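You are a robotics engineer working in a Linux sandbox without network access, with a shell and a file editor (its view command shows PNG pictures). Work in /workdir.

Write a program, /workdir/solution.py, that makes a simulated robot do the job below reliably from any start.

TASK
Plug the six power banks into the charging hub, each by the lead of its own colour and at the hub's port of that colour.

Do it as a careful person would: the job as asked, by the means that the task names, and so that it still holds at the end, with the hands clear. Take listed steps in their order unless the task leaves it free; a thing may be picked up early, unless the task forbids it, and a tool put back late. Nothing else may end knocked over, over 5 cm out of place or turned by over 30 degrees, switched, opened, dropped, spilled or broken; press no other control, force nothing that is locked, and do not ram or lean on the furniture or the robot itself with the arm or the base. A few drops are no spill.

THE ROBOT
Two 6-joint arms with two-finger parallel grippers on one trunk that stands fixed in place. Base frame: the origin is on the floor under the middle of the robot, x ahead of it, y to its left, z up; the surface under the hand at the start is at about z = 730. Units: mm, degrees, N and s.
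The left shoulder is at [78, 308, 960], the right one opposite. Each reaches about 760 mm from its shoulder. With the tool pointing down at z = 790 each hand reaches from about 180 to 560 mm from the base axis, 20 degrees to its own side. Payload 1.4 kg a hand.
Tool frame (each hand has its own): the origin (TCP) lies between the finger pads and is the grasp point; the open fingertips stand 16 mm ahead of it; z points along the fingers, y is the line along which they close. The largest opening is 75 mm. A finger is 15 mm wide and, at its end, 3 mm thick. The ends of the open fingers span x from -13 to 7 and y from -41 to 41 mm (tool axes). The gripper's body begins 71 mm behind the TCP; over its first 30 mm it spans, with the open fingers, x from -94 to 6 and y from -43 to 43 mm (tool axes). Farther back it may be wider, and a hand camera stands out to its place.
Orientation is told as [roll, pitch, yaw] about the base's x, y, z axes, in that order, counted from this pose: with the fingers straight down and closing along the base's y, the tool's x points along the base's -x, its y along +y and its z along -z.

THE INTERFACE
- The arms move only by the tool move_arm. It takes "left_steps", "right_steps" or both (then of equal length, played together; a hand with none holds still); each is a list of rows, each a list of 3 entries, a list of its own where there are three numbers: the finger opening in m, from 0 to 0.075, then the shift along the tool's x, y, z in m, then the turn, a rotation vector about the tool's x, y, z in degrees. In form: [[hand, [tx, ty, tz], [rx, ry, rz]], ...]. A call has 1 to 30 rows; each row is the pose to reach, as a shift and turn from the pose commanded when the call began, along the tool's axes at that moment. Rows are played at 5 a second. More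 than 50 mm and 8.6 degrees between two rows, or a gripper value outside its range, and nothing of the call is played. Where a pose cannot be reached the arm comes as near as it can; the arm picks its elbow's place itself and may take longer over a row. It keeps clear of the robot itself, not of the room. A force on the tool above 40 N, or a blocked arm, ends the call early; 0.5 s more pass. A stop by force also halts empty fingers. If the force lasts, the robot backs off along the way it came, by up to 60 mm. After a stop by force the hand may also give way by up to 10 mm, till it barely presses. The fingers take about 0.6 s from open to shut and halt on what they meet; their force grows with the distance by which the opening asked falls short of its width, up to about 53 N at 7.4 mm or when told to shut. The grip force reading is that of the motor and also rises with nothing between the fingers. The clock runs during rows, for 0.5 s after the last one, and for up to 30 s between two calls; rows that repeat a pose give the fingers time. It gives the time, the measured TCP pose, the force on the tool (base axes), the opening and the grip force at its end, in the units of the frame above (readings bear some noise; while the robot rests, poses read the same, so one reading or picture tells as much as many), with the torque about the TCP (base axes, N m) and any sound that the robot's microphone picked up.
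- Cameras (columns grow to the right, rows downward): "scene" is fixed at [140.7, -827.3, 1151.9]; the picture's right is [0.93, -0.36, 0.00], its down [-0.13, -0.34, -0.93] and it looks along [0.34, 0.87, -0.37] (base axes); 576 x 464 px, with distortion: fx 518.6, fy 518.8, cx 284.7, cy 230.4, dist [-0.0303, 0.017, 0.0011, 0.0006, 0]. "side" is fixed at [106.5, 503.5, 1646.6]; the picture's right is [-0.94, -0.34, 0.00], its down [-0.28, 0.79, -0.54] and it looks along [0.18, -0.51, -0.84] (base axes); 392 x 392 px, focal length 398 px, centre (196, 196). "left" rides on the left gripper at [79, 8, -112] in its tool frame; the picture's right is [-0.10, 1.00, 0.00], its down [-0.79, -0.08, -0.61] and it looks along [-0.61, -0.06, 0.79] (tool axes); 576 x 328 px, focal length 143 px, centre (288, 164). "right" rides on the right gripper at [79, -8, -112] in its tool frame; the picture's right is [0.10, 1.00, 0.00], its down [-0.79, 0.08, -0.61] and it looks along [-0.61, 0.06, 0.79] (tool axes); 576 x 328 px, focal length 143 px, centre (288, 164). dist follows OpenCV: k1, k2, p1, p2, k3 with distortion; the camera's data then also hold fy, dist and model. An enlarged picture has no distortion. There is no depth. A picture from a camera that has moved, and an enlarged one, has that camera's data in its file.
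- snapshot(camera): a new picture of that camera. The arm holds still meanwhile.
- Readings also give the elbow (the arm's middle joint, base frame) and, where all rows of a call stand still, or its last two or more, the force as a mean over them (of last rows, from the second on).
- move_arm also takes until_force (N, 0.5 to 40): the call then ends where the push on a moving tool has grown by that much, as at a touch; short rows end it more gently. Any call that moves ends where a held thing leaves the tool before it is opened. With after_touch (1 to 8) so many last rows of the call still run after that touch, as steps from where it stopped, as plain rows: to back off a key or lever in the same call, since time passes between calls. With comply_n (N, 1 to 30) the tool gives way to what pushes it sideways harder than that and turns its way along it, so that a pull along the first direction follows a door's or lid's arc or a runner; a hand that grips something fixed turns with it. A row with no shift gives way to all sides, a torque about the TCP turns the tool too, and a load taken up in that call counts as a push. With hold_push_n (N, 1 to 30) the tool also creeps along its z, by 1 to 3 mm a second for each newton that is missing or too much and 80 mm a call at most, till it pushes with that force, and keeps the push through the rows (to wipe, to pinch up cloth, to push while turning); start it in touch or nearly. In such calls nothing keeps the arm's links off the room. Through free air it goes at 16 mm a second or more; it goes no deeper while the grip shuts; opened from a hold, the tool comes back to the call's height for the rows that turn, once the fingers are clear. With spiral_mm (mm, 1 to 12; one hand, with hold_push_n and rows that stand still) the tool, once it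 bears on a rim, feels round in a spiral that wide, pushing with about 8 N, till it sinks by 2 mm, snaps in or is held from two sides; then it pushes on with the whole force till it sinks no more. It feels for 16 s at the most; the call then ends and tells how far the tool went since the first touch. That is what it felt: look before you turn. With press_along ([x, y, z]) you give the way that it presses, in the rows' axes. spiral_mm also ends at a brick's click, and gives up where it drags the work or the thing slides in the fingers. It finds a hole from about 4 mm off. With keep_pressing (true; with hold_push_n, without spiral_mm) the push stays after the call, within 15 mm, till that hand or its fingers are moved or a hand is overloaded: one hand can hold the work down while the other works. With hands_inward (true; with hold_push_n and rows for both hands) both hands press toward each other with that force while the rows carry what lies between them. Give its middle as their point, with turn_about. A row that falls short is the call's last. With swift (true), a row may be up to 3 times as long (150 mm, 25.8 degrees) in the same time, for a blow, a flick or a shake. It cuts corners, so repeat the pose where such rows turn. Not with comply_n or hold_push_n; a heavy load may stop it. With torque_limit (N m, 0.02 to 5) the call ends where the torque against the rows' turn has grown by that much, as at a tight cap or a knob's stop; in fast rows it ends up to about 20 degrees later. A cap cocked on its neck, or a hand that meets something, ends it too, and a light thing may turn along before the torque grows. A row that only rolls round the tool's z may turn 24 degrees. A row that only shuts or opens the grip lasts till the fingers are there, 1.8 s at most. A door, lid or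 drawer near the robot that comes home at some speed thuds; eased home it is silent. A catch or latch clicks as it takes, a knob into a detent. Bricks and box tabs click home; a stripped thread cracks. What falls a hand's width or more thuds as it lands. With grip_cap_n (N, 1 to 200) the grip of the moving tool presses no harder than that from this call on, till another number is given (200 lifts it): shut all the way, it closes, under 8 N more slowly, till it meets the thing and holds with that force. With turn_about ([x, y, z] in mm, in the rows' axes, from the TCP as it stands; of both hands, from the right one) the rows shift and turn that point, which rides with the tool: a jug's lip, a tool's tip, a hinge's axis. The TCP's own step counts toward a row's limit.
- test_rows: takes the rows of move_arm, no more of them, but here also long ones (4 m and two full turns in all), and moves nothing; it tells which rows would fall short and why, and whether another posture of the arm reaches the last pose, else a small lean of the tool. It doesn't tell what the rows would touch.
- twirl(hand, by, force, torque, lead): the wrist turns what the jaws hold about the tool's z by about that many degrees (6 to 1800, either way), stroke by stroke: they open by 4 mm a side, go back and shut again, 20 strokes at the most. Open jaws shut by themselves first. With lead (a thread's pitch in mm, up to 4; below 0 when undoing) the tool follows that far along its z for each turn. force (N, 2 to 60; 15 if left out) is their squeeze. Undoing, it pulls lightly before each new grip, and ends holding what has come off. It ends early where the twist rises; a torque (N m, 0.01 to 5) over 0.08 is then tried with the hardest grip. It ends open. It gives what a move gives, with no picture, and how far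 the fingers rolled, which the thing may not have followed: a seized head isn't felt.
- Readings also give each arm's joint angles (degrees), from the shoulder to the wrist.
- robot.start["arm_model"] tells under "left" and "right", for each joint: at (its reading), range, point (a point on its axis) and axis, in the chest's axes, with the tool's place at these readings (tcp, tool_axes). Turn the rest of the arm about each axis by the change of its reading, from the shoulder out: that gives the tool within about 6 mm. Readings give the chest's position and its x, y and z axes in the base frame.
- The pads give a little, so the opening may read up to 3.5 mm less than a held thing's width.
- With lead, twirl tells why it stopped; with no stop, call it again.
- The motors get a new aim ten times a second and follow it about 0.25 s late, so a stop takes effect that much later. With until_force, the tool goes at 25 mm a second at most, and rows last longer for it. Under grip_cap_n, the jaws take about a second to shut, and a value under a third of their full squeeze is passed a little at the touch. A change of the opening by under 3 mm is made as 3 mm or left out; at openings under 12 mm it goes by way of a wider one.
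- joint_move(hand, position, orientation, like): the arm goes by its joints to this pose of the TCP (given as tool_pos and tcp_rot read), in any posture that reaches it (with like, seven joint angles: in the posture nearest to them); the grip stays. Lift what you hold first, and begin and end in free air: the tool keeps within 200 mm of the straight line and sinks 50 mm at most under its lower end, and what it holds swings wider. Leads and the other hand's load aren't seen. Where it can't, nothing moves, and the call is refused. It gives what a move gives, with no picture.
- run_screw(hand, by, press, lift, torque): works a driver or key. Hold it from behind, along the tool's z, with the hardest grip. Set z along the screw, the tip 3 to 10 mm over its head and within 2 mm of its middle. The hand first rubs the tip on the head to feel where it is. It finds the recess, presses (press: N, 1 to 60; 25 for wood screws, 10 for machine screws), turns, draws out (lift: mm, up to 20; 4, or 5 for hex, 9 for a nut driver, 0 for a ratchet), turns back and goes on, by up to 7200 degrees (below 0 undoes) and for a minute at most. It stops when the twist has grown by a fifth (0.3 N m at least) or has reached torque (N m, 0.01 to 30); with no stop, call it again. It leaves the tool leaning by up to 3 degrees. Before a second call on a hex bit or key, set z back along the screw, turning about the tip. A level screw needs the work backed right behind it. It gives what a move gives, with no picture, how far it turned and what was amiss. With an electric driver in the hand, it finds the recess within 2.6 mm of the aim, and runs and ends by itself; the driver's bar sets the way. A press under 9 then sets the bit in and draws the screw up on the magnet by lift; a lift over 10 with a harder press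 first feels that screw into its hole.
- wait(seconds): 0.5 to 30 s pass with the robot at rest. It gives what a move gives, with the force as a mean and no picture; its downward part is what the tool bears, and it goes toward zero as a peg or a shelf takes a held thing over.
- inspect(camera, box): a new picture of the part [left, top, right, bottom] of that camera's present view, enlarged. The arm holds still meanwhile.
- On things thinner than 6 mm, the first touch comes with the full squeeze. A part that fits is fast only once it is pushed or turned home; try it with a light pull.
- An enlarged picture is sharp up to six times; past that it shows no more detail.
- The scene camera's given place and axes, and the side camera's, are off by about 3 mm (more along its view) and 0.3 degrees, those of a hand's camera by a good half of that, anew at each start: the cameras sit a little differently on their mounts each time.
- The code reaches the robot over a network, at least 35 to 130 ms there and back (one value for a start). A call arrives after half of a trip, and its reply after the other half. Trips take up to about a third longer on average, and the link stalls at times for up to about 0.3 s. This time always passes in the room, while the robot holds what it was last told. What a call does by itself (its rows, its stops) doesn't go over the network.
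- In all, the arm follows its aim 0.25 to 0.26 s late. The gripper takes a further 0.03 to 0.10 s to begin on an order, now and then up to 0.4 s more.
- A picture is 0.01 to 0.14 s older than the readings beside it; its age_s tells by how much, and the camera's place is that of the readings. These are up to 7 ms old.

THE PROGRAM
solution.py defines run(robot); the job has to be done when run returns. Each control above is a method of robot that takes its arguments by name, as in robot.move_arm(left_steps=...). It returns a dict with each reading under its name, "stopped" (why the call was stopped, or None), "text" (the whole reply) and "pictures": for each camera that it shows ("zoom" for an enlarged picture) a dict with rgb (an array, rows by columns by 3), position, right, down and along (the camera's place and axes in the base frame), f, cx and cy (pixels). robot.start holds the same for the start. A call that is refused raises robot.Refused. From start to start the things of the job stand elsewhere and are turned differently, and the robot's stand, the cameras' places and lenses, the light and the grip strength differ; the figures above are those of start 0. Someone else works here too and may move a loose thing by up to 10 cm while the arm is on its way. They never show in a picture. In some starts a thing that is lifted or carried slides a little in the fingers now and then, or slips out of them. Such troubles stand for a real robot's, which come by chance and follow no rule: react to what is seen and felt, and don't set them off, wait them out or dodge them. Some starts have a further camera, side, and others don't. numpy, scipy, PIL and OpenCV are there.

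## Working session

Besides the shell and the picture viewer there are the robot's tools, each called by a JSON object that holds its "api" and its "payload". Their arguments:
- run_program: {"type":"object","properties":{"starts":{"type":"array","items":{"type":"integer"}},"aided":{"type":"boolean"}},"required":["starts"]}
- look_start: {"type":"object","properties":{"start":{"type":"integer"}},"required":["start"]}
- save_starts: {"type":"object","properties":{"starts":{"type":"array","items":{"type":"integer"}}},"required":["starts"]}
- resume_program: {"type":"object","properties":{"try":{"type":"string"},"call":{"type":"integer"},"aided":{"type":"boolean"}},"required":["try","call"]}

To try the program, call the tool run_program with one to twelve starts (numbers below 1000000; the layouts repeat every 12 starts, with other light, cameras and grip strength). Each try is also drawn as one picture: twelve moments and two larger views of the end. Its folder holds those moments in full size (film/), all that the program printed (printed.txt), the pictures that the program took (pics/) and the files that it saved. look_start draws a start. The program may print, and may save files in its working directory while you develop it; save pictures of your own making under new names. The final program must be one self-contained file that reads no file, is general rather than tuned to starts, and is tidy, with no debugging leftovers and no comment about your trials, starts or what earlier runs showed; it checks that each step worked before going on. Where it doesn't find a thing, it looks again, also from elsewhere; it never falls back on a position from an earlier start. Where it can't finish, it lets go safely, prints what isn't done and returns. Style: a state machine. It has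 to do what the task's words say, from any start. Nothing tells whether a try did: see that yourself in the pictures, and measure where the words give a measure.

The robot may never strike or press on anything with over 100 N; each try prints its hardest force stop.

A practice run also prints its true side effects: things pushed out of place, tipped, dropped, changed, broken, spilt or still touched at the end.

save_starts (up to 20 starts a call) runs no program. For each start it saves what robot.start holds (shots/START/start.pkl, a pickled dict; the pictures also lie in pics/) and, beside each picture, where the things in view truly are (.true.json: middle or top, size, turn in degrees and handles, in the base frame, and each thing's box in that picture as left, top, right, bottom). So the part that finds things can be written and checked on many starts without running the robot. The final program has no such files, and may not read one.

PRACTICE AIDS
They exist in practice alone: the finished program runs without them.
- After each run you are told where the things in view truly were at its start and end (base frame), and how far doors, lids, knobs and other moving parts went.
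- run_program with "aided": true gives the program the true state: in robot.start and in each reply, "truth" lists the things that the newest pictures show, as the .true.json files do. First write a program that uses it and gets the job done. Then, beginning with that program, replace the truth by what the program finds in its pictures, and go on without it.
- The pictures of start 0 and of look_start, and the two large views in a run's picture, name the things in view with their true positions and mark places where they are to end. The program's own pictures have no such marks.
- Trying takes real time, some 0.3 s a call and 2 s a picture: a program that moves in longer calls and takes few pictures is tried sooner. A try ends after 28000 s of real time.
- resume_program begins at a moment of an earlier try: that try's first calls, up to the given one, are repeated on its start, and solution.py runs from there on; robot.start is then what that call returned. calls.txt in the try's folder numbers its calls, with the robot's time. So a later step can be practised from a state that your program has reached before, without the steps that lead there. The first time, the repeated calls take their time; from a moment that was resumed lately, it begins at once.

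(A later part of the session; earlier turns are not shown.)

```bash
cd /workdir && cat src/a_geom.py src/b_vision.py src/c_things.py
```

```text
import cv2
import numpy as np
from numpy.linalg import inv, norm
from scipy.optimize import least_squares
from scipy.spatial.transform import Rotation


def turn(vector):
    return Rotation.from_rotvec(vector, degrees=True).as_matrix()


def turn_of(T):
    return Rotation.from_matrix(T[:3, :3]).as_rotvec(degrees=True)


def euler(roll=0.0, pitch=0.0, yaw=0.0):
    return Rotation.from_euler('xyz', [roll, pitch, yaw], degrees=True).as_matrix()


def angles(T):
    return Rotation.from_matrix(T[:3, :3]).as_euler('xyz', degrees=True)


def pose(place=(0, 0, 0), axes=None):
    T = np.eye(4)
    T[:3, 3] = place
    if axes is not None:
        T[:3, :3] = axes
    return T


def carry(T, points):
    return np.asarray(points) @ T[:3, :3].T + T[:3, 3]


def tool(place, tilt, yaw=0.0, roll=0.0):
    """A tool pose whose fingers point down, and forward by tilt degrees."""
    return pose(place, euler(roll, 0, yaw) @ euler(0, -tilt) @ np.diag([-1.0, 1.0, -1.0]))


def between(A, B, share):
    return pose(A[:3, 3] + share * (B[:3, 3] - A[:3, 3]), turn(share * turn_of(B @ inv(A))) @ A[:3, :3])


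def wrap(degrees, period=360):
    return (degrees + period / 2) % period - period / 2


class Chain:
    """The kinematics of one arm, in the base frame."""
    JOINTS = [0, 1, 3, 4, 5, 6]

    def __init__(self, model, chest):
        self.zero = np.array(model['at'])[self.JOINTS]
        self.limits = np.array(model['range'])[self.JOINTS]
        self.points = carry(chest, np.array(model['point'])[self.JOINTS])
        axes = np.array(model['axis'])[self.JOINTS] @ chest[:3, :3].T
        self.axes = axes / norm(axes, axis=1, keepdims=True)
        self.home = chest @ pose(model['tcp'], Rotation.from_matrix(np.transpose(model['tool_axes'])).as_matrix())

    def links(self, q):
        """The tool's pose, and each joint's axis and a point on it."""
        T, axes, points = np.eye(4), [], []
        for R, axis, point in zip(turn(self.axes * (q - self.zero)[:, None]), self.axes, self.points):
            axes.append(T[:3, :3] @ axis)
            points.append(carry(T, point))
            T = T @ pose(point - R @ point, R)
        return T @ self.home, np.array(axes), np.array(points)

    def forward(self, q):
        return self.links(q)[0]

    def solve(self, goal, q):
        """The joint angles near q that come closest to the goal, and by how much they miss it."""
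        for _ in range(30):
            T, axes, points = self.links(q)
            error = np.r_[goal[:3, 3] - T[:3, 3], 4 * turn_of(goal @ inv(T))]
            if norm(error) < 0.005:
                break
            J = np.r_[np.radians(np.cross(axes, T[:3, 3] - points).T), 4 * axes.T]
            step = np.linalg.solve(J.T @ J + 0.02 * np.eye(6), J.T @ error)
            q = np.clip(q + step * min(1, 20 / abs(step).max()), *self.limits.T)
        return q, norm(error)


# ---------------------------------------------------------------- pictures

COLOURS = ('red', 'orange', 'yellow', 'green', 'blue', 'purple')
HUES = np.array([2.0, 23.0, 46.0, 124.0, 221.0, 275.0])
HUE_SPANS = np.array([11.0, 11.0, 12.0, 35.0, 25.0, 25.0])
GAMMA = 1.8


def colour_cast(rgb):
    """The gain of each channel, judged by the grey parts of a picture."""
    image = rgb.astype(np.float32)
    high, low = image.max(2), image.min(2)
    grey = image[(high > 60) & (high < 235) & (high - low < 0.3 * high)]
    return np.median(grey / grey.mean(1, keepdims=True), 0)


class View:
    """A picture with its colours sorted. T is the camera's pose in the station's frame."""

    def __init__(self, picture, cast):
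        self.rgb = picture['rgb']
        self.f, self.centre = picture['f'], np.array([picture['cx'], picture['cy']])
        axes = np.stack([picture['right'], picture['down'], picture['along']], 1)
        self.read = self.T = pose(picture['position'], Rotation.from_matrix(axes).as_matrix())
        balanced = (self.rgb / cast).astype(np.float32)
        smooth = cv2.GaussianBlur(balanced, (0, 0), 0.6)
        self.hue, saturation, value = cv2.split(cv2.cvtColor(smooth / 255, cv2.COLOR_RGB2HSV))
        self.purity = saturation * value / (value + 0.06)
        off = abs(wrap(self.hue[..., None] - HUES.astype(np.float32)))
        vivid = (self.purity > 0.28) & (saturation * value > 0.06) & (off.min(2) < 25)
        self.kind = np.where(vivid, off.argmin(2), -1).astype(np.int8)
        self.light = cv2.GaussianBlur((balanced / 160) ** GAMMA * (160 / GAMMA), (0, 0), 0.6)
        self.tinted = {None: np.dstack([self.light, smooth.min(2)])}

    def layers(self, colour):
        """The light of each pixel, and how purely it shows that colour; for None, how white it is."""
        if colour not in self.tinted:
            share = np.clip((HUE_SPANS[colour] - abs(wrap(self.hue - HUES[colour]))) / 6 + 0.5, 0, 1)
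            self.tinted[colour] = np.dstack([self.light, self.purity * share]).astype(np.float32)
        return self.tinted[colour]

    def project(self, points, T=None):
        seen = carry(inv(self.T if T is None else T), points)
        return seen[..., :2] / np.maximum(seen[..., 2:], 1.0) * self.f + self.centre

    def on_level(self, pixels, z):
        """Where the rays of these pixels meet the level z."""
        flat = (np.asarray(pixels, float) - self.centre) / self.f
        rays = flat @ self.T[:3, :2].T + self.T[:3, 2]
        return self.T[:3, 3] + rays * (z - self.T[2, 3]) / np.minimum(rays[..., 2:], -1e-3)

    def patches(self):
        """The colour and the middle of each whole, four-cornered patch."""
        found = []
        for colour in range(len(COLOURS)):
            count, index, stats, _ = cv2.connectedComponentsWithStats((self.kind == colour).astype(np.uint8))
            for i, (x, y, w, h, area) in enumerate(stats[1:count], 1):
                if area < 25 or min(x, y) < 3 or x + w > index.shape[1] - 3 or y + h > index.shape[0] - 3:
                    continue
                m = cv2.moments((index[y:y + h, x:x + w] == i).astype(np.uint8))
                fill = area ** 2 / (12 * np.sqrt(max(m['mu20'] * m['mu02'] - m['mu11'] ** 2, 1e-6)))
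                if 0.97 < fill < 1.08:
                    found.append((colour, np.array([x + m['m10'] / area, y + m['m01'] / area])))
        return found


def rounded_box(low, high, radius):
    """Points whose hull is a box, or a flat plate, with rounded edges."""
    low, high = np.array(low, float), np.array(high, float)
    radii = np.minimum(radius, (high - low) / 2)
    arc = np.radians(np.linspace(0, 90, 5))
    ball = np.array([[np.cos(u) * np.cos(v), np.sin(u) * np.cos(v), np.sin(v)] for u in arc for v in arc])
    if radius and not radii.all():
        ball = np.zeros((5, 3))
        ball[:, radii > 0] = np.stack([np.cos(arc), np.sin(arc)], 1)
    signs = np.array(np.meshgrid(*[[-1, 1]] * 3)).reshape(3, -1, 1).transpose(1, 2, 0)
    points = (low + high) / 2 + signs * ((high - low) / 2 - radii + ball * radii)
    return np.unique(points.reshape(-1, 3).round(3), axis=0)


class Part:
    """A convex solid of one colour, a hole in that colour, or (with no colour) a thin bright rim."""

    def __init__(self, solid, colour, hole=False, shown=None):
        self.solid, self.colour, self.sign, self.shown = solid, colour, -1 if hole else 1, shown

    def outline(self, view, T, spacing=1.5):
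        """Points on the silhouette: in the part's frame, in the picture, their normals, pixels per mm."""
        seen = carry(inv(view.T) @ T, self.solid)
        if seen[:, 2].min() < 25:
            return None
        pixels = seen[:, :2] / seen[:, 2:] * view.f + view.centre
        size = np.array(view.kind.shape[::-1])
        if (pixels.max(0) < 0).any() or (pixels.min(0) > size).any():
            return None
        ring = cv2.convexHull(pixels.astype(np.float32), returnPoints=False)[:, 0]
        ring = np.r_[ring, ring[0]]
        run = np.r_[0, np.cumsum(norm(np.diff(pixels[ring], axis=0), axis=1))]
        step = max(spacing * view.f / seen[:, 2].mean(), 2.0)
        marks = np.arange(step / 2, run[-1], step)
        i = np.searchsorted(run, marks) - 1
        a, b, t = ring[i], ring[i + 1], (marks - run[i]) / (run[i + 1] - run[i])
        t = t / seen[b, 2] / (t / seen[b, 2] + (1 - t) / seen[a, 2])
        points = self.solid[a] + t[:, None] * (self.solid[b] - self.solid[a])
        side = pixels[b] - pixels[a]
        normals = side[:, ::-1] * [1, -1] / norm(side, axis=1, keepdims=True)
        scale = view.f / (seen[a, 2] + t * (seen[b, 2] - seen[a, 2]))
        pixels = view.project(carry(T, points))
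        keep = (pixels > 5).all(1) & (pixels < size - 6).all(1)
        if self.shown:
            keep &= self.shown(points)
        return (points[keep], pixels[keep], normals[keep], scale[keep]) if keep.any() else None


class Edges:
    """The outline of a part as it is found in a view, within reach mm of where it is expected."""

    def __init__(self, view, part, outline, reach):
        points, pixels, normals, scale = outline
        span = int(max(2, np.ceil(reach * scale.mean())))
        flank = int(np.clip(round(0.5 * scale.mean()), 2, 3))
        steps = np.arange(-span - flank - 1, span + flank + 2)
        across = pixels[:, None] + steps[:, None] * normals[:, None] * part.sign
        along = normals[:, None, ::-1] * [-1, 1]
        layers = sum(cv2.remap(view.layers(part.colour), (across + k * along).astype(np.float32), None,
                               cv2.INTER_LINEAR, borderMode=cv2.BORDER_REPLICATE) for k in (-1, 0, 1)) / 3
        profile, mid = layers[..., 3], np.arange(flank + 1, len(steps) - flank - 1)
        if part.colour is None:
            far = max(2, round(1.1 * scale.mean()))
            ground = np.maximum(*[profile[:, np.clip(mid + k, 0, len(steps) - 1)] for k in (-far, far)])
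            peak = cv2.GaussianBlur(profile, (0, 1), max(0.6, 0.25 * scale.mean()))
            good = peak[:, mid] - ground > 5 + 0.08 * ground
        else:
            peak = norm(np.gradient(layers[..., :3], axis=1), axis=2)
            inner, outer = profile[:, mid - flank], profile[:, mid + flank]
            good = (inner > 0.25) & (inner - outer > 0.15) & (outer < 0.6 * inner)
        good &= (peak[:, mid] >= peak[:, mid - 1]) & (peak[:, mid] > peak[:, mid + 1])
        best = mid[np.where(good, abs(steps[mid]), np.inf).argmin(1)]
        a, b, c = (peak[np.arange(len(best)), best + k] for k in (-1, 0, 1))
        shift = (steps[best] + np.clip(0.5 * (a - c) / np.minimum(a - 2 * b + c, -1e-3), -0.6, 0.6)) * part.sign
        found = good.any(1)
        self.view, self.part, self.sought = view, part, len(found)
        self.points, self.normals, self.scale = points[found], normals[found], scale[found]
        self.pixels = (pixels + shift[:, None] * normals)[found]

    def misfit(self, T):
        return ((self.view.project(carry(T, self.points)) - self.pixels) * self.normals).sum(1)


class Fit:
    """Finds the numbers x, each within about its spread of zero, that lay the parts onto the views.

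    place(x, view) gives the pose of the parts for that view.
    """

    def __init__(self, views, parts, place, spread, reaches):
        spread = np.asarray(spread, float)
        self.x, self.matched, self.share, self.edges = np.zeros(len(spread)), 0, 0.0, []
        for reach in reaches:
            self.edges = [Edges(view, part, outline, reach) for view in views for part in parts
                          if (outline := part.outline(view, place(self.x, view)))]
            if not sum(len(edges.points) for edges in self.edges):
                self.matched, self.share = 0, 0.0
                return

            def misfit(x):
                poses = {view: place(x, view) for view in views}
                return np.concatenate([edges.misfit(poses[edges.view]) for edges in self.edges])

            scale = np.concatenate([edges.scale for edges in self.edges])
            start = misfit(self.x)
            J = np.stack([(misfit(self.x + 0.02 * d) - start) / 0.02 for d in np.diag(spread)], 1)
            step = np.zeros(len(spread))
            for softness in (0.6, 0.4, 0.25, 0.25):
                weight = 1.5 / (1 + ((start + J @ step) / np.maximum(softness * reach * scale, 0.4)) ** 2) ** 2
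                step = -np.linalg.solve((J.T * weight) @ J + np.eye(len(spread)),
                                        (J.T * weight) @ start + self.x / spread)
            self.x = self.x + step * spread
            self.matched = int((abs(start + J @ step) < np.maximum(0.3 * scale, 0.7)).sum())
            self.share = self.matched / sum(edges.sought for edges in self.edges)


# ---------------------------------------------------------------- the things
# The station's frame has its origin on the table under the middle of the hub's front, x into the hub, z up.

PORT_HEIGHT = 33.0
HUB_PORTS = (2.5 - np.arange(6)) * 36.0
BANK_PORTS = np.array([265.0, 220.0, 175.0, -175.0, -220.0, -265.0])
LABELS = np.array([[0, y, 11.8] for y in HUB_PORTS] + [[15.0, y, 54.85] for y in HUB_PORTS])
FURNITURE = [rounded_box([-1, -114, 0], [110, 114, 56], 0)] + [
    rounded_box([-4, y - 71, 0], [110, y + 71, 46], 0) for y in (220, -220)]


class Shape:
    """A kind of plug. Its frame lies in the middle of its body, with x toward the metal tip."""

    def __init__(self, name, size, radius, shell, seated):
        self.name, self.half, self.radius, self.seated = name, np.array(size) / 2, radius, seated
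        self.tip = np.array([size[0] / 2 + shell, 0, 0])
        self.body = rounded_box(-self.half, self.half, radius)
        self.bounds = rounded_box(-self.half - [10, 0, 0], self.half + [shell, 0, 0], 0)


LARGE = Shape('large', (25.7, 15.9, 8.9), 2.2, 9.0, 8.5)
SMALL = Shape('small', (23.8, 12.0, 7.9), 2.2, 6.5, 6.0)


def hub_parts(colours):
    parts = []
    for y, colour in zip(HUB_PORTS, colours):
        parts.append(Part(rounded_box([0, y - 12, 5.45], [0, y + 12, 18.2], 3.8), colour))
        parts.append(Part(rounded_box([5.65, y - 12, 54.85], [24.3, y + 12, 54.85], 3.9), colour))
        parts.append(Part(rounded_box([0, y - 6.93, PORT_HEIGHT - 3.27], [0, y + 6.93, PORT_HEIGHT + 3.27], 0), None))
    return parts


def bank_parts(y, colour):
    return [Part(rounded_box([0, y - 5.35, PORT_HEIGHT - 2.55], [0, y + 5.35, PORT_HEIGHT + 2.55], 0), colour, hole=True),
            Part(rounded_box([0, y - 11.85, 21.3], [94.5, y + 11.85, 44.6], 3.0), colour,
                 shown=lambda points: (points[:, 2] > 34) | (points[:, 0] < 1.5))]


def match_labels(view):
    """Lays the hub's two rows of labels onto the patches of a view.

    Gives a score, the camera's pose that goes with it, and for each label that is seen its colour and pixel.
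    """
    patches = view.patches()
    best = (0, None, {})
    if len(patches) < 6:
        return best
    colours, pixels = (np.array(column) for column in zip(*patches))
    spots = view.on_level(pixels, LABELS[0, 2])
    for a, b in np.ndindex(len(spots), len(spots)):
        line = spots[a] - spots[b]
        if line[1] <= 1.5 * abs(line[0]) or colours[a] == colours[b]:
            continue
        facing = euler(yaw=np.degrees(np.arctan2(line[0], line[1])))
        for apart in range(2, 6):
            stretch = (HUB_PORTS[0] - HUB_PORTS[apart]) / norm(line)
            for first in range(6 - apart if 0.8 < stretch < 1.25 else 0):
                T = pose(LABELS[first] + facing @ (view.T[:3, 3] - spots[a]) * stretch, facing @ view.T[:3, :3])
                off = norm(view.project(LABELS, T)[:, None] - pixels, axis=2) * norm(LABELS[first] - T[:3, 3]) / view.f
                nearest, hit = off.argmin(1), off.min(1) < 8
                same = (colours[nearest[:6]] == colours[nearest[6:]])[hit[:6] & hit[6:]]
                score = hit.sum() + same.sum() - 3 * (~same).sum() - off.min(1)[hit].mean() / 8
                if score > best[0]:
                    best = (score, T, {k: patches[nearest[k]] for k in np.flatnonzero(hit)})
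    return best
```

```bash
cd /workdir && cat src/d_arm.py src/e_survey.py
```

```text
# ---------------------------------------------------------------- the arms

STIFFNESS = np.radians([80, 80, 80, 10, 10, 10])  # N m for each degree that a joint lags its aim
OPEN = 75.0
TABLE_LEVEL = 730.0
CORNER = np.array([7.0, 0, 16])  # the lowest place of the fingertips, with the tool tilted forward


def fingers(opening):
    """Points on each of the two fingers, in the tool's frame."""
    up = np.arange(0, 88, 4.0)
    thickness = np.interp(up, [0, 27, 60, 87], [2.5, 8.5, 21, 26])
    one = np.concatenate([np.stack([7 - deep * (14 + 0.9 * up), opening / 2 + out * thickness, 16 - up], 1)
                          for deep in (0, 0.5, 1) for out in (0, 1)])
    return [one, one * [1, -1, 1]]


class Trouble(Exception):
    """A step that did not work."""


class Arm:
    """One arm. Its poses are true ones in the station's frame: the readings, corrected by the joints' offsets."""

    def __init__(self, robot, side):
        start = robot.start
        self.robot, self.side, self.sign = robot, side, 1 if side == 'left' else -1
        self.chain = Chain(start['arm_model'][side], pose(start['chest position'], np.transpose(start['chest axes'])))
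        self.station = pose([0, 0, TABLE_LEVEL])
        self.offsets = self.usual_offsets = np.zeros(6)
        self.opening = OPEN
        self.take(start)
        self.aim = self.read
        picture = start['pictures'][side]
        self.cast = colour_cast(picture['rgb'])
        self.lens = View(picture, self.cast)
        self.mount = inv(self.read) @ self.lens.read

    def take(self, reply):
        self.read = pose(reply[self.side + '_tool_pos'], euler(*reply[self.side + '_tcp_rot'])) @ tool((0, 0, 0), 0)
        self.q = self.chain.solve(self.read, np.array(reply[self.side + '_joint angles'])[Chain.JOINTS])[0]
        self.gap = reply[self.side + '_finger_gap']
        self.stopped = reply['stopped']
        self.snapped = 'snap' in reply.get('heard', '')

    def correction(self, q, offsets=None):
        """Turns a pose that is read at the joint angles q into the true one."""
        offsets = self.offsets if offsets is None else offsets
        return inv(self.station) @ self.chain.forward(q + offsets) @ inv(self.chain.forward(q))

    def where(self):
        return self.correction(self.q) @ self.read

    def joints(self, T):
        return self.chain.solve(self.station @ T, self.q + self.offsets)[0] - self.offsets

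    def reserve(self, T):
        """By how many degrees the joints stay clear of their limits and of a straight elbow; below 0 out of reach."""
        goal = self.station @ T
        swing = self.sign * np.degrees(np.arctan2(*(self.chain.points[0] - goal[:3, 3])[1::-1] * [1, -1]))
        q, miss = self.chain.solve(goal, np.array([swing, 40, 90, 30, 90, 0.0]))
        return -miss if miss > 0.5 else min(abs(q[:, None] - self.chain.limits).min() - 8, q[2] - 35)

    def within_reach(self, T):
        """That pose, drawn toward the middle of the arm's range till the arm reaches it."""
        easy = carry(inv(self.station), [380, self.sign * 280, 900])
        for _ in range(40):
            if self.reserve(T) >= 0:
                break
            T = pose((easy - T[:3, 3]) * [1, 1, 0] * 0.06) @ T
        return T

    def room(self, T, opening, solids):
        """How near the hand would come to the boxes around these solids."""
        camera = self.mount[:3, 3] + np.mgrid[-1:2, -1:2, -1:2].reshape(3, -1).T * 18
        points = carry(T, np.concatenate(fingers(opening) + [camera]))
        return min(norm(points - np.clip(points, solid.min(0), solid.max(0)), axis=1).min() for solid in solids)

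    def play(self, aims):
        """Commands these poses (as they would be read), one to a row where the step allows it."""
        aims = [row for start, goal in zip([self.aim] + aims, aims) for row in self.line(start, goal, 45)]
        for first in range(0, len(aims), 30):
            steps = [inv(self.aim) @ aim for aim in aims[first:first + 30]]
            rows = [[self.opening / 1000, (step[:3, 3] / 1000).tolist(), turn_of(step).tolist()] for step in steps]
            self.take(self.robot.move_arm(**{self.side + '_steps': rows}))
            self.aim = self.read if self.stopped else self.aim @ steps[-1]
            if self.stopped:
                raise Trouble(f'the {self.side} arm was stopped: {self.stopped}')

    def line(self, start, goal, pace):
        count = int(np.ceil(max(norm(goal[:3, 3] - start[:3, 3]) / pace, norm(turn_of(goal @ inv(start))) / 7.5, 0.1)))
        return [between(start, goal, k / count) for k in range(1, count + 1)]

    def move(self, *goals, pace=35.0, lead=0.0, rest=1):
        """Goes through the goals in straight lines, pace mm to a row. The joints aim past them by lead."""
        aims = [self.aim]
        for goal in goals:
            aims += self.line(aims[-1], self.chain.forward(self.joints(goal) + lead), pace)
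        self.play(aims[1:] + aims[-1:] * rest)

    def lead_for(self, force, point):
        """How far the joints must aim past their place for the point to push with that force."""
        _, axes, points = self.chain.links(self.q + self.offsets)
        return np.cross(axes, carry(self.station, point) - points) @ (self.station[:3, :3] @ force) / 1000 / STIFFNESS

    def register(self, view, parts, reaches=(5, 3, 1.5, 0.7)):
        """Refines the joints' offsets for this posture by the parts of the station that the view shows."""
        fit = Fit([view], parts, lambda x, _: view.T @ inv(self.correction(view.q, self.offsets + x) @ view.read),
                  np.full(6, 0.5), reaches)
        if fit.matched >= 60:
            self.offsets = self.offsets + fit.x
            view.T = self.correction(view.q) @ view.read
        return fit.matched >= 60

    def grip(self, opening, rows=4):
        self.opening = opening
        self.play([self.aim] * rows)

    def look(self, target, zoom):
        size = np.array(self.lens.kind.shape[::-1])
        box = np.round(size / zoom)
        corner = np.clip(np.round(self.lens.project(target, self.where() @ self.mount) - box / 2), 0, size - box)
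        reply = self.robot.inspect(camera=self.side, box=np.r_[corner, corner + box].astype(int).tolist())
        view = View(reply['pictures']['zoom'], self.cast)
        view.q, view.T = self.q, self.correction(self.q) @ view.read
        view.fingers = [carry(inv(self.mount), finger) for finger in fingers(self.gap)]
        return view


class Station:
    """Finds the hub and the banks, and by them the offsets of the arms' joints."""

    def __init__(self, arms):
        self.arms = arms
        self.sightings = []
        self.hub_colours = None
        self.bank_ports = {}
        self.parts = []

    def sight(self, arm, view):
        """Finds the hub in a view, and keeps the place of its labels there for the calibration."""
        score, T, labels = match_labels(view)
        colours = self.hub_colours or [labels.get(k, labels.get(k + 6, [None]))[0] for k in range(6)]
        missing = set(range(6)) - set(colours)
        if score < 6 or len(missing) > 1 or len(missing) != colours.count(None):
            return False
        colours = [missing.pop() if colour is None else int(colour) for colour in colours]
        marks, pixels = LABELS[list(labels)], np.array([pixel for _, pixel in labels.values()])

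        def swung(x):
            return pose(x[:3] + T[:3, 3], turn(x[3:]) @ T[:3, :3])

        T = view.T = swung(least_squares(lambda x: np.r_[(view.project(marks, swung(x)) - pixels).ravel(), x / 10],
                                         np.zeros(6), loss='soft_l1').x)
        fit = Fit([view], hub_parts(colours), lambda x, _: T @ inv(swung(x)), [4, 4, 4, 1, 1, 1], (3, 2, 1, 0.7))
        if fit.matched < 250:
            return False
        view.T = swung(fit.x)
        if self.hub_colours is None:
            self.hub_colours, self.parts = colours, hub_parts(colours)
            rough = view.read @ inv(view.T)
            for each in self.arms:
                each.station = pose([*rough[:2, 3], each.station[2, 3]], euler(yaw=angles(rough)[2]))
        self.sightings.append((arm, view, marks, view.project(marks)))
        self.calibrate()
        return True

    def calibrate(self):
        def misfit(x):
            for arm, offsets in zip(self.arms, x[4:].reshape(2, 6)):
                arm.station = pose(x[:3], euler(yaw=x[3]))
                arm.offsets = arm.usual_offsets = offsets
            seen = [(view.project(marks, arm.correction(view.q) @ view.read) - pixels).ravel() * 200 / view.f
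                    for arm, view, marks, pixels in self.sightings]
            return np.concatenate(seen + [x[4:] / 2, [(x[2] - TABLE_LEVEL) / 3]])

        left, right = self.arms
        guess = np.r_[left.station[:3, 3], angles(left.station)[2], left.usual_offsets, right.usual_offsets]
        misfit(least_squares(misfit, guess, loss='soft_l1').x)

    def sight_banks(self, view):
        """Finds the banks in a view. Each one that shows gives the place of the port of its colour."""
        for slot in BANK_PORTS:
            face = np.array([[0, slot + y, z] for y in (-8, -4, 0, 4, 8) for z in (26, 39, 42)])
            kinds = cv2.remap(view.kind, view.project(face)[None].astype(np.float32), None, cv2.INTER_NEAREST, borderValue=-1)
            votes = np.bincount(kinds[kinds >= 0], minlength=len(COLOURS))
            colour = int(votes.argmax())
            if votes.max() >= 9 and colour not in self.bank_ports:
                fit = Fit([view], bank_parts(slot, colour), lambda x, _: pose(x), [2, 2, 1], (4, 2, 1, 0.7))
                if fit.matched >= 30:
                    self.bank_ports[colour] = slot
                    self.parts += bank_parts(slot, colour)
```

```bash
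cd /workdir && cat src/f_plugs.py src/g_grasp.py z_log.py dev.py
```

```text
# ---------------------------------------------------------------- plugs on the table

class Plan:
    """A view redrawn as seen from straight above, one mm to a cell: the colour of what lies on the table."""
    LOW, HIGH = np.array([-360, -420]), np.array([0, 400])
    BARE, UNSEEN = -1, -2

    def __init__(self, view, solids):
        kind = view.kind.copy()
        for solid in solids + [carry(view.T, finger) for finger in view.fingers]:
            if carry(inv(view.T), solid)[:, 2].min() > 5:
                corners = np.clip(view.project(solid), -2e4, 2e4).astype(np.int32)
                cv2.fillConvexPoly(kind, cv2.convexHull(corners), self.UNSEEN)
        x, y = np.mgrid[self.LOW[0]:self.HIGH[0], self.LOW[1]:self.HIGH[1]]
        pixels = view.project(np.stack([x, y, np.full_like(x, 4)], -1)).astype(np.float32)
        self.view = view
        self.kind = cv2.remap(kind, pixels, None, cv2.INTER_NEAREST, borderValue=self.UNSEEN)

    def at(self, points):
        cells = np.clip(np.round(points[..., :2] - self.LOW).astype(int), 0, self.HIGH - self.LOW - 1)
        return self.kind[cells[..., 0], cells[..., 1]]

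    def lumps(self, colour):
        """Places where that colour is wider than a cable, but narrower than a cloth."""
        mask = (self.kind == colour).astype(np.float32)
        seen = cv2.blur((self.kind != self.UNSEEN).astype(np.float32), (61, 61))
        density = cv2.GaussianBlur(mask, (0, 0), 3.5) * (cv2.blur(mask, (61, 61)) < 0.42 * seen)
        for _ in range(12):
            cell = np.unravel_index(density.argmax(), density.shape)
            if density[cell] < 0.68:
                return
            cv2.circle(density, (int(cell[1]), int(cell[0])), 15, 0, -1)
            yield self.LOW + cell

    def best_lay(self, colour, shape, middle):
        """The pose near middle at which a plug of that shape explains the colours best, and its score."""
        length, width = shape.half[:2]
        along = np.linspace(-length + 2, length - 2, 7)
        body = [(u, v) for u in along for v in np.linspace(-width + 1.2, width - 1.2, 4)]
        beside = [(u, v) for u in along for v in (-width - 3.5, width + 3.5)]
        beside += [(-length - u, v) for u in (5, 8) for v in (-6, 6)]
        ahead = [(length + u, v) for u in (5, 7, 9) for v in (-3, 0, 3)]
        cable = [(-length - u, 0) for u in (3, 5, 7, 9, 11, 13)]
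        groups = ((body, 1.0), (beside, -0.7), (ahead, -0.4), (cable, 0.4))
        points = np.concatenate([group for group, _ in groups])
        weights = np.concatenate([np.full(len(group), weight / len(group)) for group, weight in groups])
        yaws = np.arange(-180, 180, 7.5)
        turned = points @ turn(np.outer(yaws, [0, 0, 1]))[:, :2, :2].transpose(0, 2, 1)
        places = middle + np.mgrid[-9:10:1.5, -9:10:1.5].reshape(2, -1).T
        kinds = self.at(places[:, None, None] + turned)
        scores = np.where(kinds == colour, 1.0, np.where(kinds == self.BARE, 0.0, 0.4)) @ weights
        place, yaw = np.unravel_index(scores.argmax(), scores.shape)
        return pose([*places[place], shape.half[2]], euler(yaw=yaws[yaw])), scores.max()

    def plugs(self, colour):
        """The plugs of that colour, surest first."""
        found = []
        for middle in self.lumps(colour):
            for shape in (LARGE, SMALL):
                T, score = self.best_lay(colour, shape, middle)
                if score > 0.8:
                    plug = Plug(colour, shape, T)
                    plug.trust = plug.measure([self.view], [3, 3, 1, 4, 2, 8], (3, 2, 1.2, 0.8)) + score / 2
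                    plug.plan = self
                    found.append(plug)
        kept = []
        for plug in sorted(found, key=lambda plug: -plug.trust):
            if plug.trust > 0.9 and all(norm(plug.T[:3, 3] - other.T[:3, 3]) > 14 for other in kept):
                kept.append(plug)
        return kept

    def cable(self, plug):
        """Follows the plug's cable. Gives the poses along it at which it shows."""
        T = flat(plug.T) @ pose([-plug.shape.half[0] - 14, 0, 0])
        bends = np.arange(-30, 31, 5)
        feelers = np.array([[-u, v, 0] for u in range(2, 14, 2) for v in (-1, 0, 1)])
        for _ in range(15):
            ways = [T @ pose(axes=euler(yaw=bend)) for bend in bends]
            kinds = np.array([self.at(carry(way, feelers)) for way in ways])
            scores = np.where(kinds == plug.colour, 1, 0.4 * (kinds != self.BARE)).mean(1) - abs(bends) / 300
            if scores.max() < 0.45:
                return
            T = ways[scores.argmax()] @ pose([-6, 0, 0])
            if self.at(T[:3, 3]) == plug.colour:
                yield T


class Plug:
    def __init__(self, colour, shape, T):
        self.colour, self.shape, self.T, self.trust, self.plan = colour, shape, T, 0.0, None

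    def measure(self, views, spread, reaches):
        """Fits the plug's pose to its outline. Gives the share of the outline that was found."""
        start = self.T

        def place(x, _=None):
            return start @ pose(x[:3], turn(x[3:]))

        fit = Fit(views, [Part(self.shape.body, self.colour)], place, spread, reaches)
        self.T = place(fit.x)
        return fit.share


# ---------------------------------------------------------------- ways to take hold

def flat(T):
    """That pose, laid level on the table."""
    return pose([*T[:2, 3], 0], euler(yaw=angles(T)[2]))


def cells(T, along, across, step=1.0):
    """The cells of a rectangle in a level frame: their own two coordinates, and their places."""
    u, v = np.mgrid[along[0]:along[1] + step / 2:step, across[0]:across[1] + step / 2:step]
    return u, v, carry(T, np.stack([u, v, 0 * u], -1))


class Grasp:
    """A way to take a plug. Its spot is where the fingertips shut, in the level frame of the plug.

    They come down sweep mm ahead of it and go back from there, which shoves other cables off the plug.
    Only a firm grasp, on the back of the body, is good for plugging in. The others serve to shift the plug.
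    """

    def __init__(self, plug, spot=None, on_cable=False, play=14.0, sweep=0.0, level=0.0):
        self.plug, self.on_cable, self.sweep, self.level = plug, on_cable, sweep, level
        self.firm = spot is None
        self.spot = pose([5 - plug.shape.half[0], 0, 0]) if self.firm else spot
        self.width, self.tilt = (4.0, 12.0) if on_cable else (2 * plug.shape.half[1], 30.0)
        self.opening = self.width + play

    def frame(self, T=None):
        return pose([0, 0, self.level]) @ flat(self.plug.T if T is None else T) @ self.spot

    def tool_pose(self, height, ahead=0.0, T=None):
        """The tool's pose for this grasp, on the plug as it lies or at the pose T."""
        return self.frame(T) @ tool([ahead, 0, height], self.tilt) @ pose(-CORNER)

    def clutter(self, colours):
        """How much the fingers would come down on cables of these colours."""
        half = self.opening / 2
        u, v, places = cells(self.frame() @ pose([self.sweep, 0, 0]), (-3, 16), (-half - 4, half + 4))
        kinds = self.plug.plan.at(places)
        over = abs(v) < self.width / 2 + 3
        beside = np.interp(abs(v), [half, half + 4.5], [1, 0.1]) * np.interp(u, [8, 16], [1, 0.3])
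        return (np.where(over, kinds != self.plug.colour, beside) * np.isin(kinds, colours)).sum() / 10

    def cost(self, colours=range(len(COLOURS))):
        kind = 0 if self.firm else 4 + self.on_cable * norm(self.spot[:3, 3]) / 25
        return kind + self.sweep / 25 + (14 - self.opening + self.width) / 12 + self.clutter(colours)

    def snag(self):
        """How far the plug must be drawn back to come out from under other cables."""
        tip, half = self.plug.shape.tip[0], self.plug.shape.half[1]
        u, _, places = cells(flat(self.plug.T), (self.spot[0, 3] + self.sweep + 4, tip + 12), (-half, half))
        kinds = self.plug.plan.at(places)
        crossing = u[(kinds >= 0) & (kinds != self.plug.colour)]
        return tip + 15 - crossing.min() if len(crossing) > 8 else 0.0


def grasps(plug):
    """The ways to take a plug that lies on the table."""
    length, about = plug.shape.half[0], pose(axes=euler(yaw=180))
    ways = []
    for play in (14, 9):
        ways += [Grasp(plug, play=play, sweep=sweep) for sweep in range(0, 41, 5)]
        ways += [Grasp(plug, pose([along, 0, 0]) @ about, play=play) for along in (length - 6, 9 - length)]
        ways += [Grasp(plug, inv(flat(plug.T)) @ spot @ facing, True, play)
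                 for spot in plug.plan.cable(plug) for facing in (pose(), about)]
    return ways


import pickle, time, traceback, zlib
LOG=[]; CALLS=[0]; CHECK={}; NOW=[0,'']
np.set_printoptions(suppress=True,precision=1,linewidth=170,formatter={'float_kind':lambda v:'%.1f'%v})
_f=open('out.txt','w')
def dbg(*a): print(*a,file=_f,flush=True)
_look=Arm.look
def look(self,target,zoom):
    v=_look(self,target,zoom); v.n=len(LOG)
    LOG.append(dict(side=self.side,jpg=cv2.imencode('.png',v.rgb)[1],f=v.f,c=v.centre,read=v.read,q=v.q,T=v.T,cast=self.cast,tag=NOW[1],offsets=self.offsets.copy(),station=self.station.copy(),hand=self.read,gap=self.gap,fingers=v.fingers,t=NOW[0]))
    return v
Arm.look=look
_reg=Arm.register
def register(self,view,*a,**k):
    ok=_reg(self,view,*a,**k); LOG[view.n].update(T=view.T,reg=ok); return ok
Arm.register=register
def mark(v,plug):
    LOG[v.n].update(plug=plug.T,shape=plug.shape.name,colour=plug.colour,T=v.T); return '#%d'%v.n
class Spy:
    def __init__(s,r): s.r=r; s.start=r.start; s.Refused=r.Refused
    def __getattr__(s,n):
        def call(**k):
            CALLS[0]+=1; r=getattr(s.r,n)(**k); NOW[0]=r.get('t',NOW[0])
            if r.get('heard') or r.get('stopped'): dbg('   !',r.get('t'),r.get('stopped'),r.get('heard'))
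            if CALLS[0]>MAXCALLS: raise SystemExit
            return r
        return call
class _P(pickle.Pickler):
    def persistent_id(s,o):
        if isinstance(o,Spy): return 'robot'
        if o is LARGE: return 'L'
        if o is SMALL: return 'S'
        if isinstance(o,Part): return 'part'
        if isinstance(o,type) and o.__name__ in('Job','Arm','Chain','View','Station','End','Plug','Plan','Grasp'): return 'c'+o.__name__
        if isinstance(o,View) and getattr(o,'n',None) is not None: return 'view'
def checkpoint(job,state):
    import io
    NOW[1]=state.__name__
    if state.__name__ in('scan','study','offer','review','finish'): dbg('>',state.__name__,job.end.name if job.end and state.__name__ in('study',) else '','@%d %.0fs'%(CALLS[0],NOW[0]))
    if state.__name__ in('scan','study','offer','review'):
        b=io.BytesIO(); lens=[(a.lens.hue,a.lens.purity,a.lens.light,a.lens.tinted,a.lens.rgb) for a in job.arms]
        for a in job.arms: a.lens.hue=a.lens.purity=a.lens.light=a.lens.tinted=a.lens.rgb=None
        _P(b).dump((job,state.__name__)); CHECK[CALLS[0]]=zlib.compress(b.getvalue(),1)
def run(robot):
    import io,base64
    t0=time.time(); spy=Spy(robot); state=None
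    try:
        if RESUME:
            class U(pickle.Unpickler):
                def persistent_load(s,i): return spy if i=='robot' else LARGE if i=='L' else SMALL if i=='S' else globals()[i[1:]] if i[0]=='c' else None
            job,name=U(io.BytesIO(zlib.decompress(base64.b64decode(RESUME[1])))).load(); state=getattr(job,name); CALLS[0]=RESUME[0]
            st=job.station; st.parts=hub_parts(st.hub_colours)+[p for c,y in st.bank_ports.items() for p in bank_parts(y,c)]
        else: job=Job(spy)
        (EXPERIMENT or Job.run)(job,state)
    except SystemExit: dbg('MAXCALLS')
    except Exception: dbg(traceback.format_exc()); print('CRASH',traceback.format_exc()[-400:])
    finally:
        dbg('real %.0fs cpu %.0fs calls %d sim %.0f'%(time.time()-t0,time.process_time(),CALLS[0],NOW[0]))
        pickle.dump(dict(log=LOG),open('log.pkl','wb')); pickle.dump(CHECK,open('check.pkl','wb'))
RESUME=None; MAXCALLS=4000; EXPERIMENT=None
import pickle,glob,time,json,sys
dbg=print
from PIL import Image
for f in sorted(glob.glob('/workdir/src/[a-y]_*.py')): exec(compile(open(f).read(),f,'exec'))
np.set_printoptions(suppress=True,linewidth=170,precision=2)
def draw(view, T, parts, edges=(), scale=2, flip=True):
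    im = cv2.resize(view.rgb, None, fx=scale, fy=scale, interpolation=cv2.INTER_CUBIC)
    P = lambda u: tuple(int(round(v)) for v in (u + 0.5) * scale - 0.5)
    for p in parts:
        got = p.outline(view, T, 0.5)
        if got:
            for u in got[1]: cv2.circle(im, P(u), 0, (255, 255, 255), -1)
    for e in edges:
        if e.view is view:
            for u, r in zip(e.pixels, e.misfit(T)): cv2.circle(im, P(u), 2 if scale>1.5 else 1, (0, 255, 255) if abs(r) < 0.8 else (255, 0, 255), -1)
    return im[::-1, ::-1] if flip else im
def sheet(ims,cols,name='/workdir/v/m.png'):
    h=max(i.shape[0] for i in ims); w=max(i.shape[1] for i in ims); rows=(len(ims)+cols-1)//cols
    W=np.zeros((rows*h,cols*w,3),np.uint8)
    for k,i in enumerate(ims): W[k//cols*h:k//cols*h+i.shape[0],k%cols*w:k%cols*w+i.shape[1]]=i
    Image.fromarray(W).save(name)
def lastrun(n=1): return sorted(glob.glob('/workdir/runs/*'))[-n]
def view_of(L):
    R=L['read']
    if 'rgb' not in L: L['rgb']=cv2.imdecode(L['jpg'],1)
    v=View(dict(rgb=L['rgb'],f=L['f'],cx=L['c'][0],cy=L['c'][1],right=R[:3,0],down=R[:3,1],along=R[:3,2],position=R[:3,3]),L['cast']); v.q=L['q']; v.T=L['T']; v.fingers=L.get('fingers',[]); return v
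class Fake:
    def __init__(s,n): s.start=pickle.load(open(f'/workdir/shots/{n%12}/start.pkl','rb'))

PAL=np.array([[255,0,0],[255,130,0],[255,255,0],[0,200,0],[0,80,255],[200,0,255],[30,30,30],[150,150,150]],np.uint8)
def rundir(a): return sorted(glob.glob('/workdir/runs/%s*'%a))[0]
def logof(a): return pickle.load(open(rundir(a)+'/log.pkl','rb'))['log']
```

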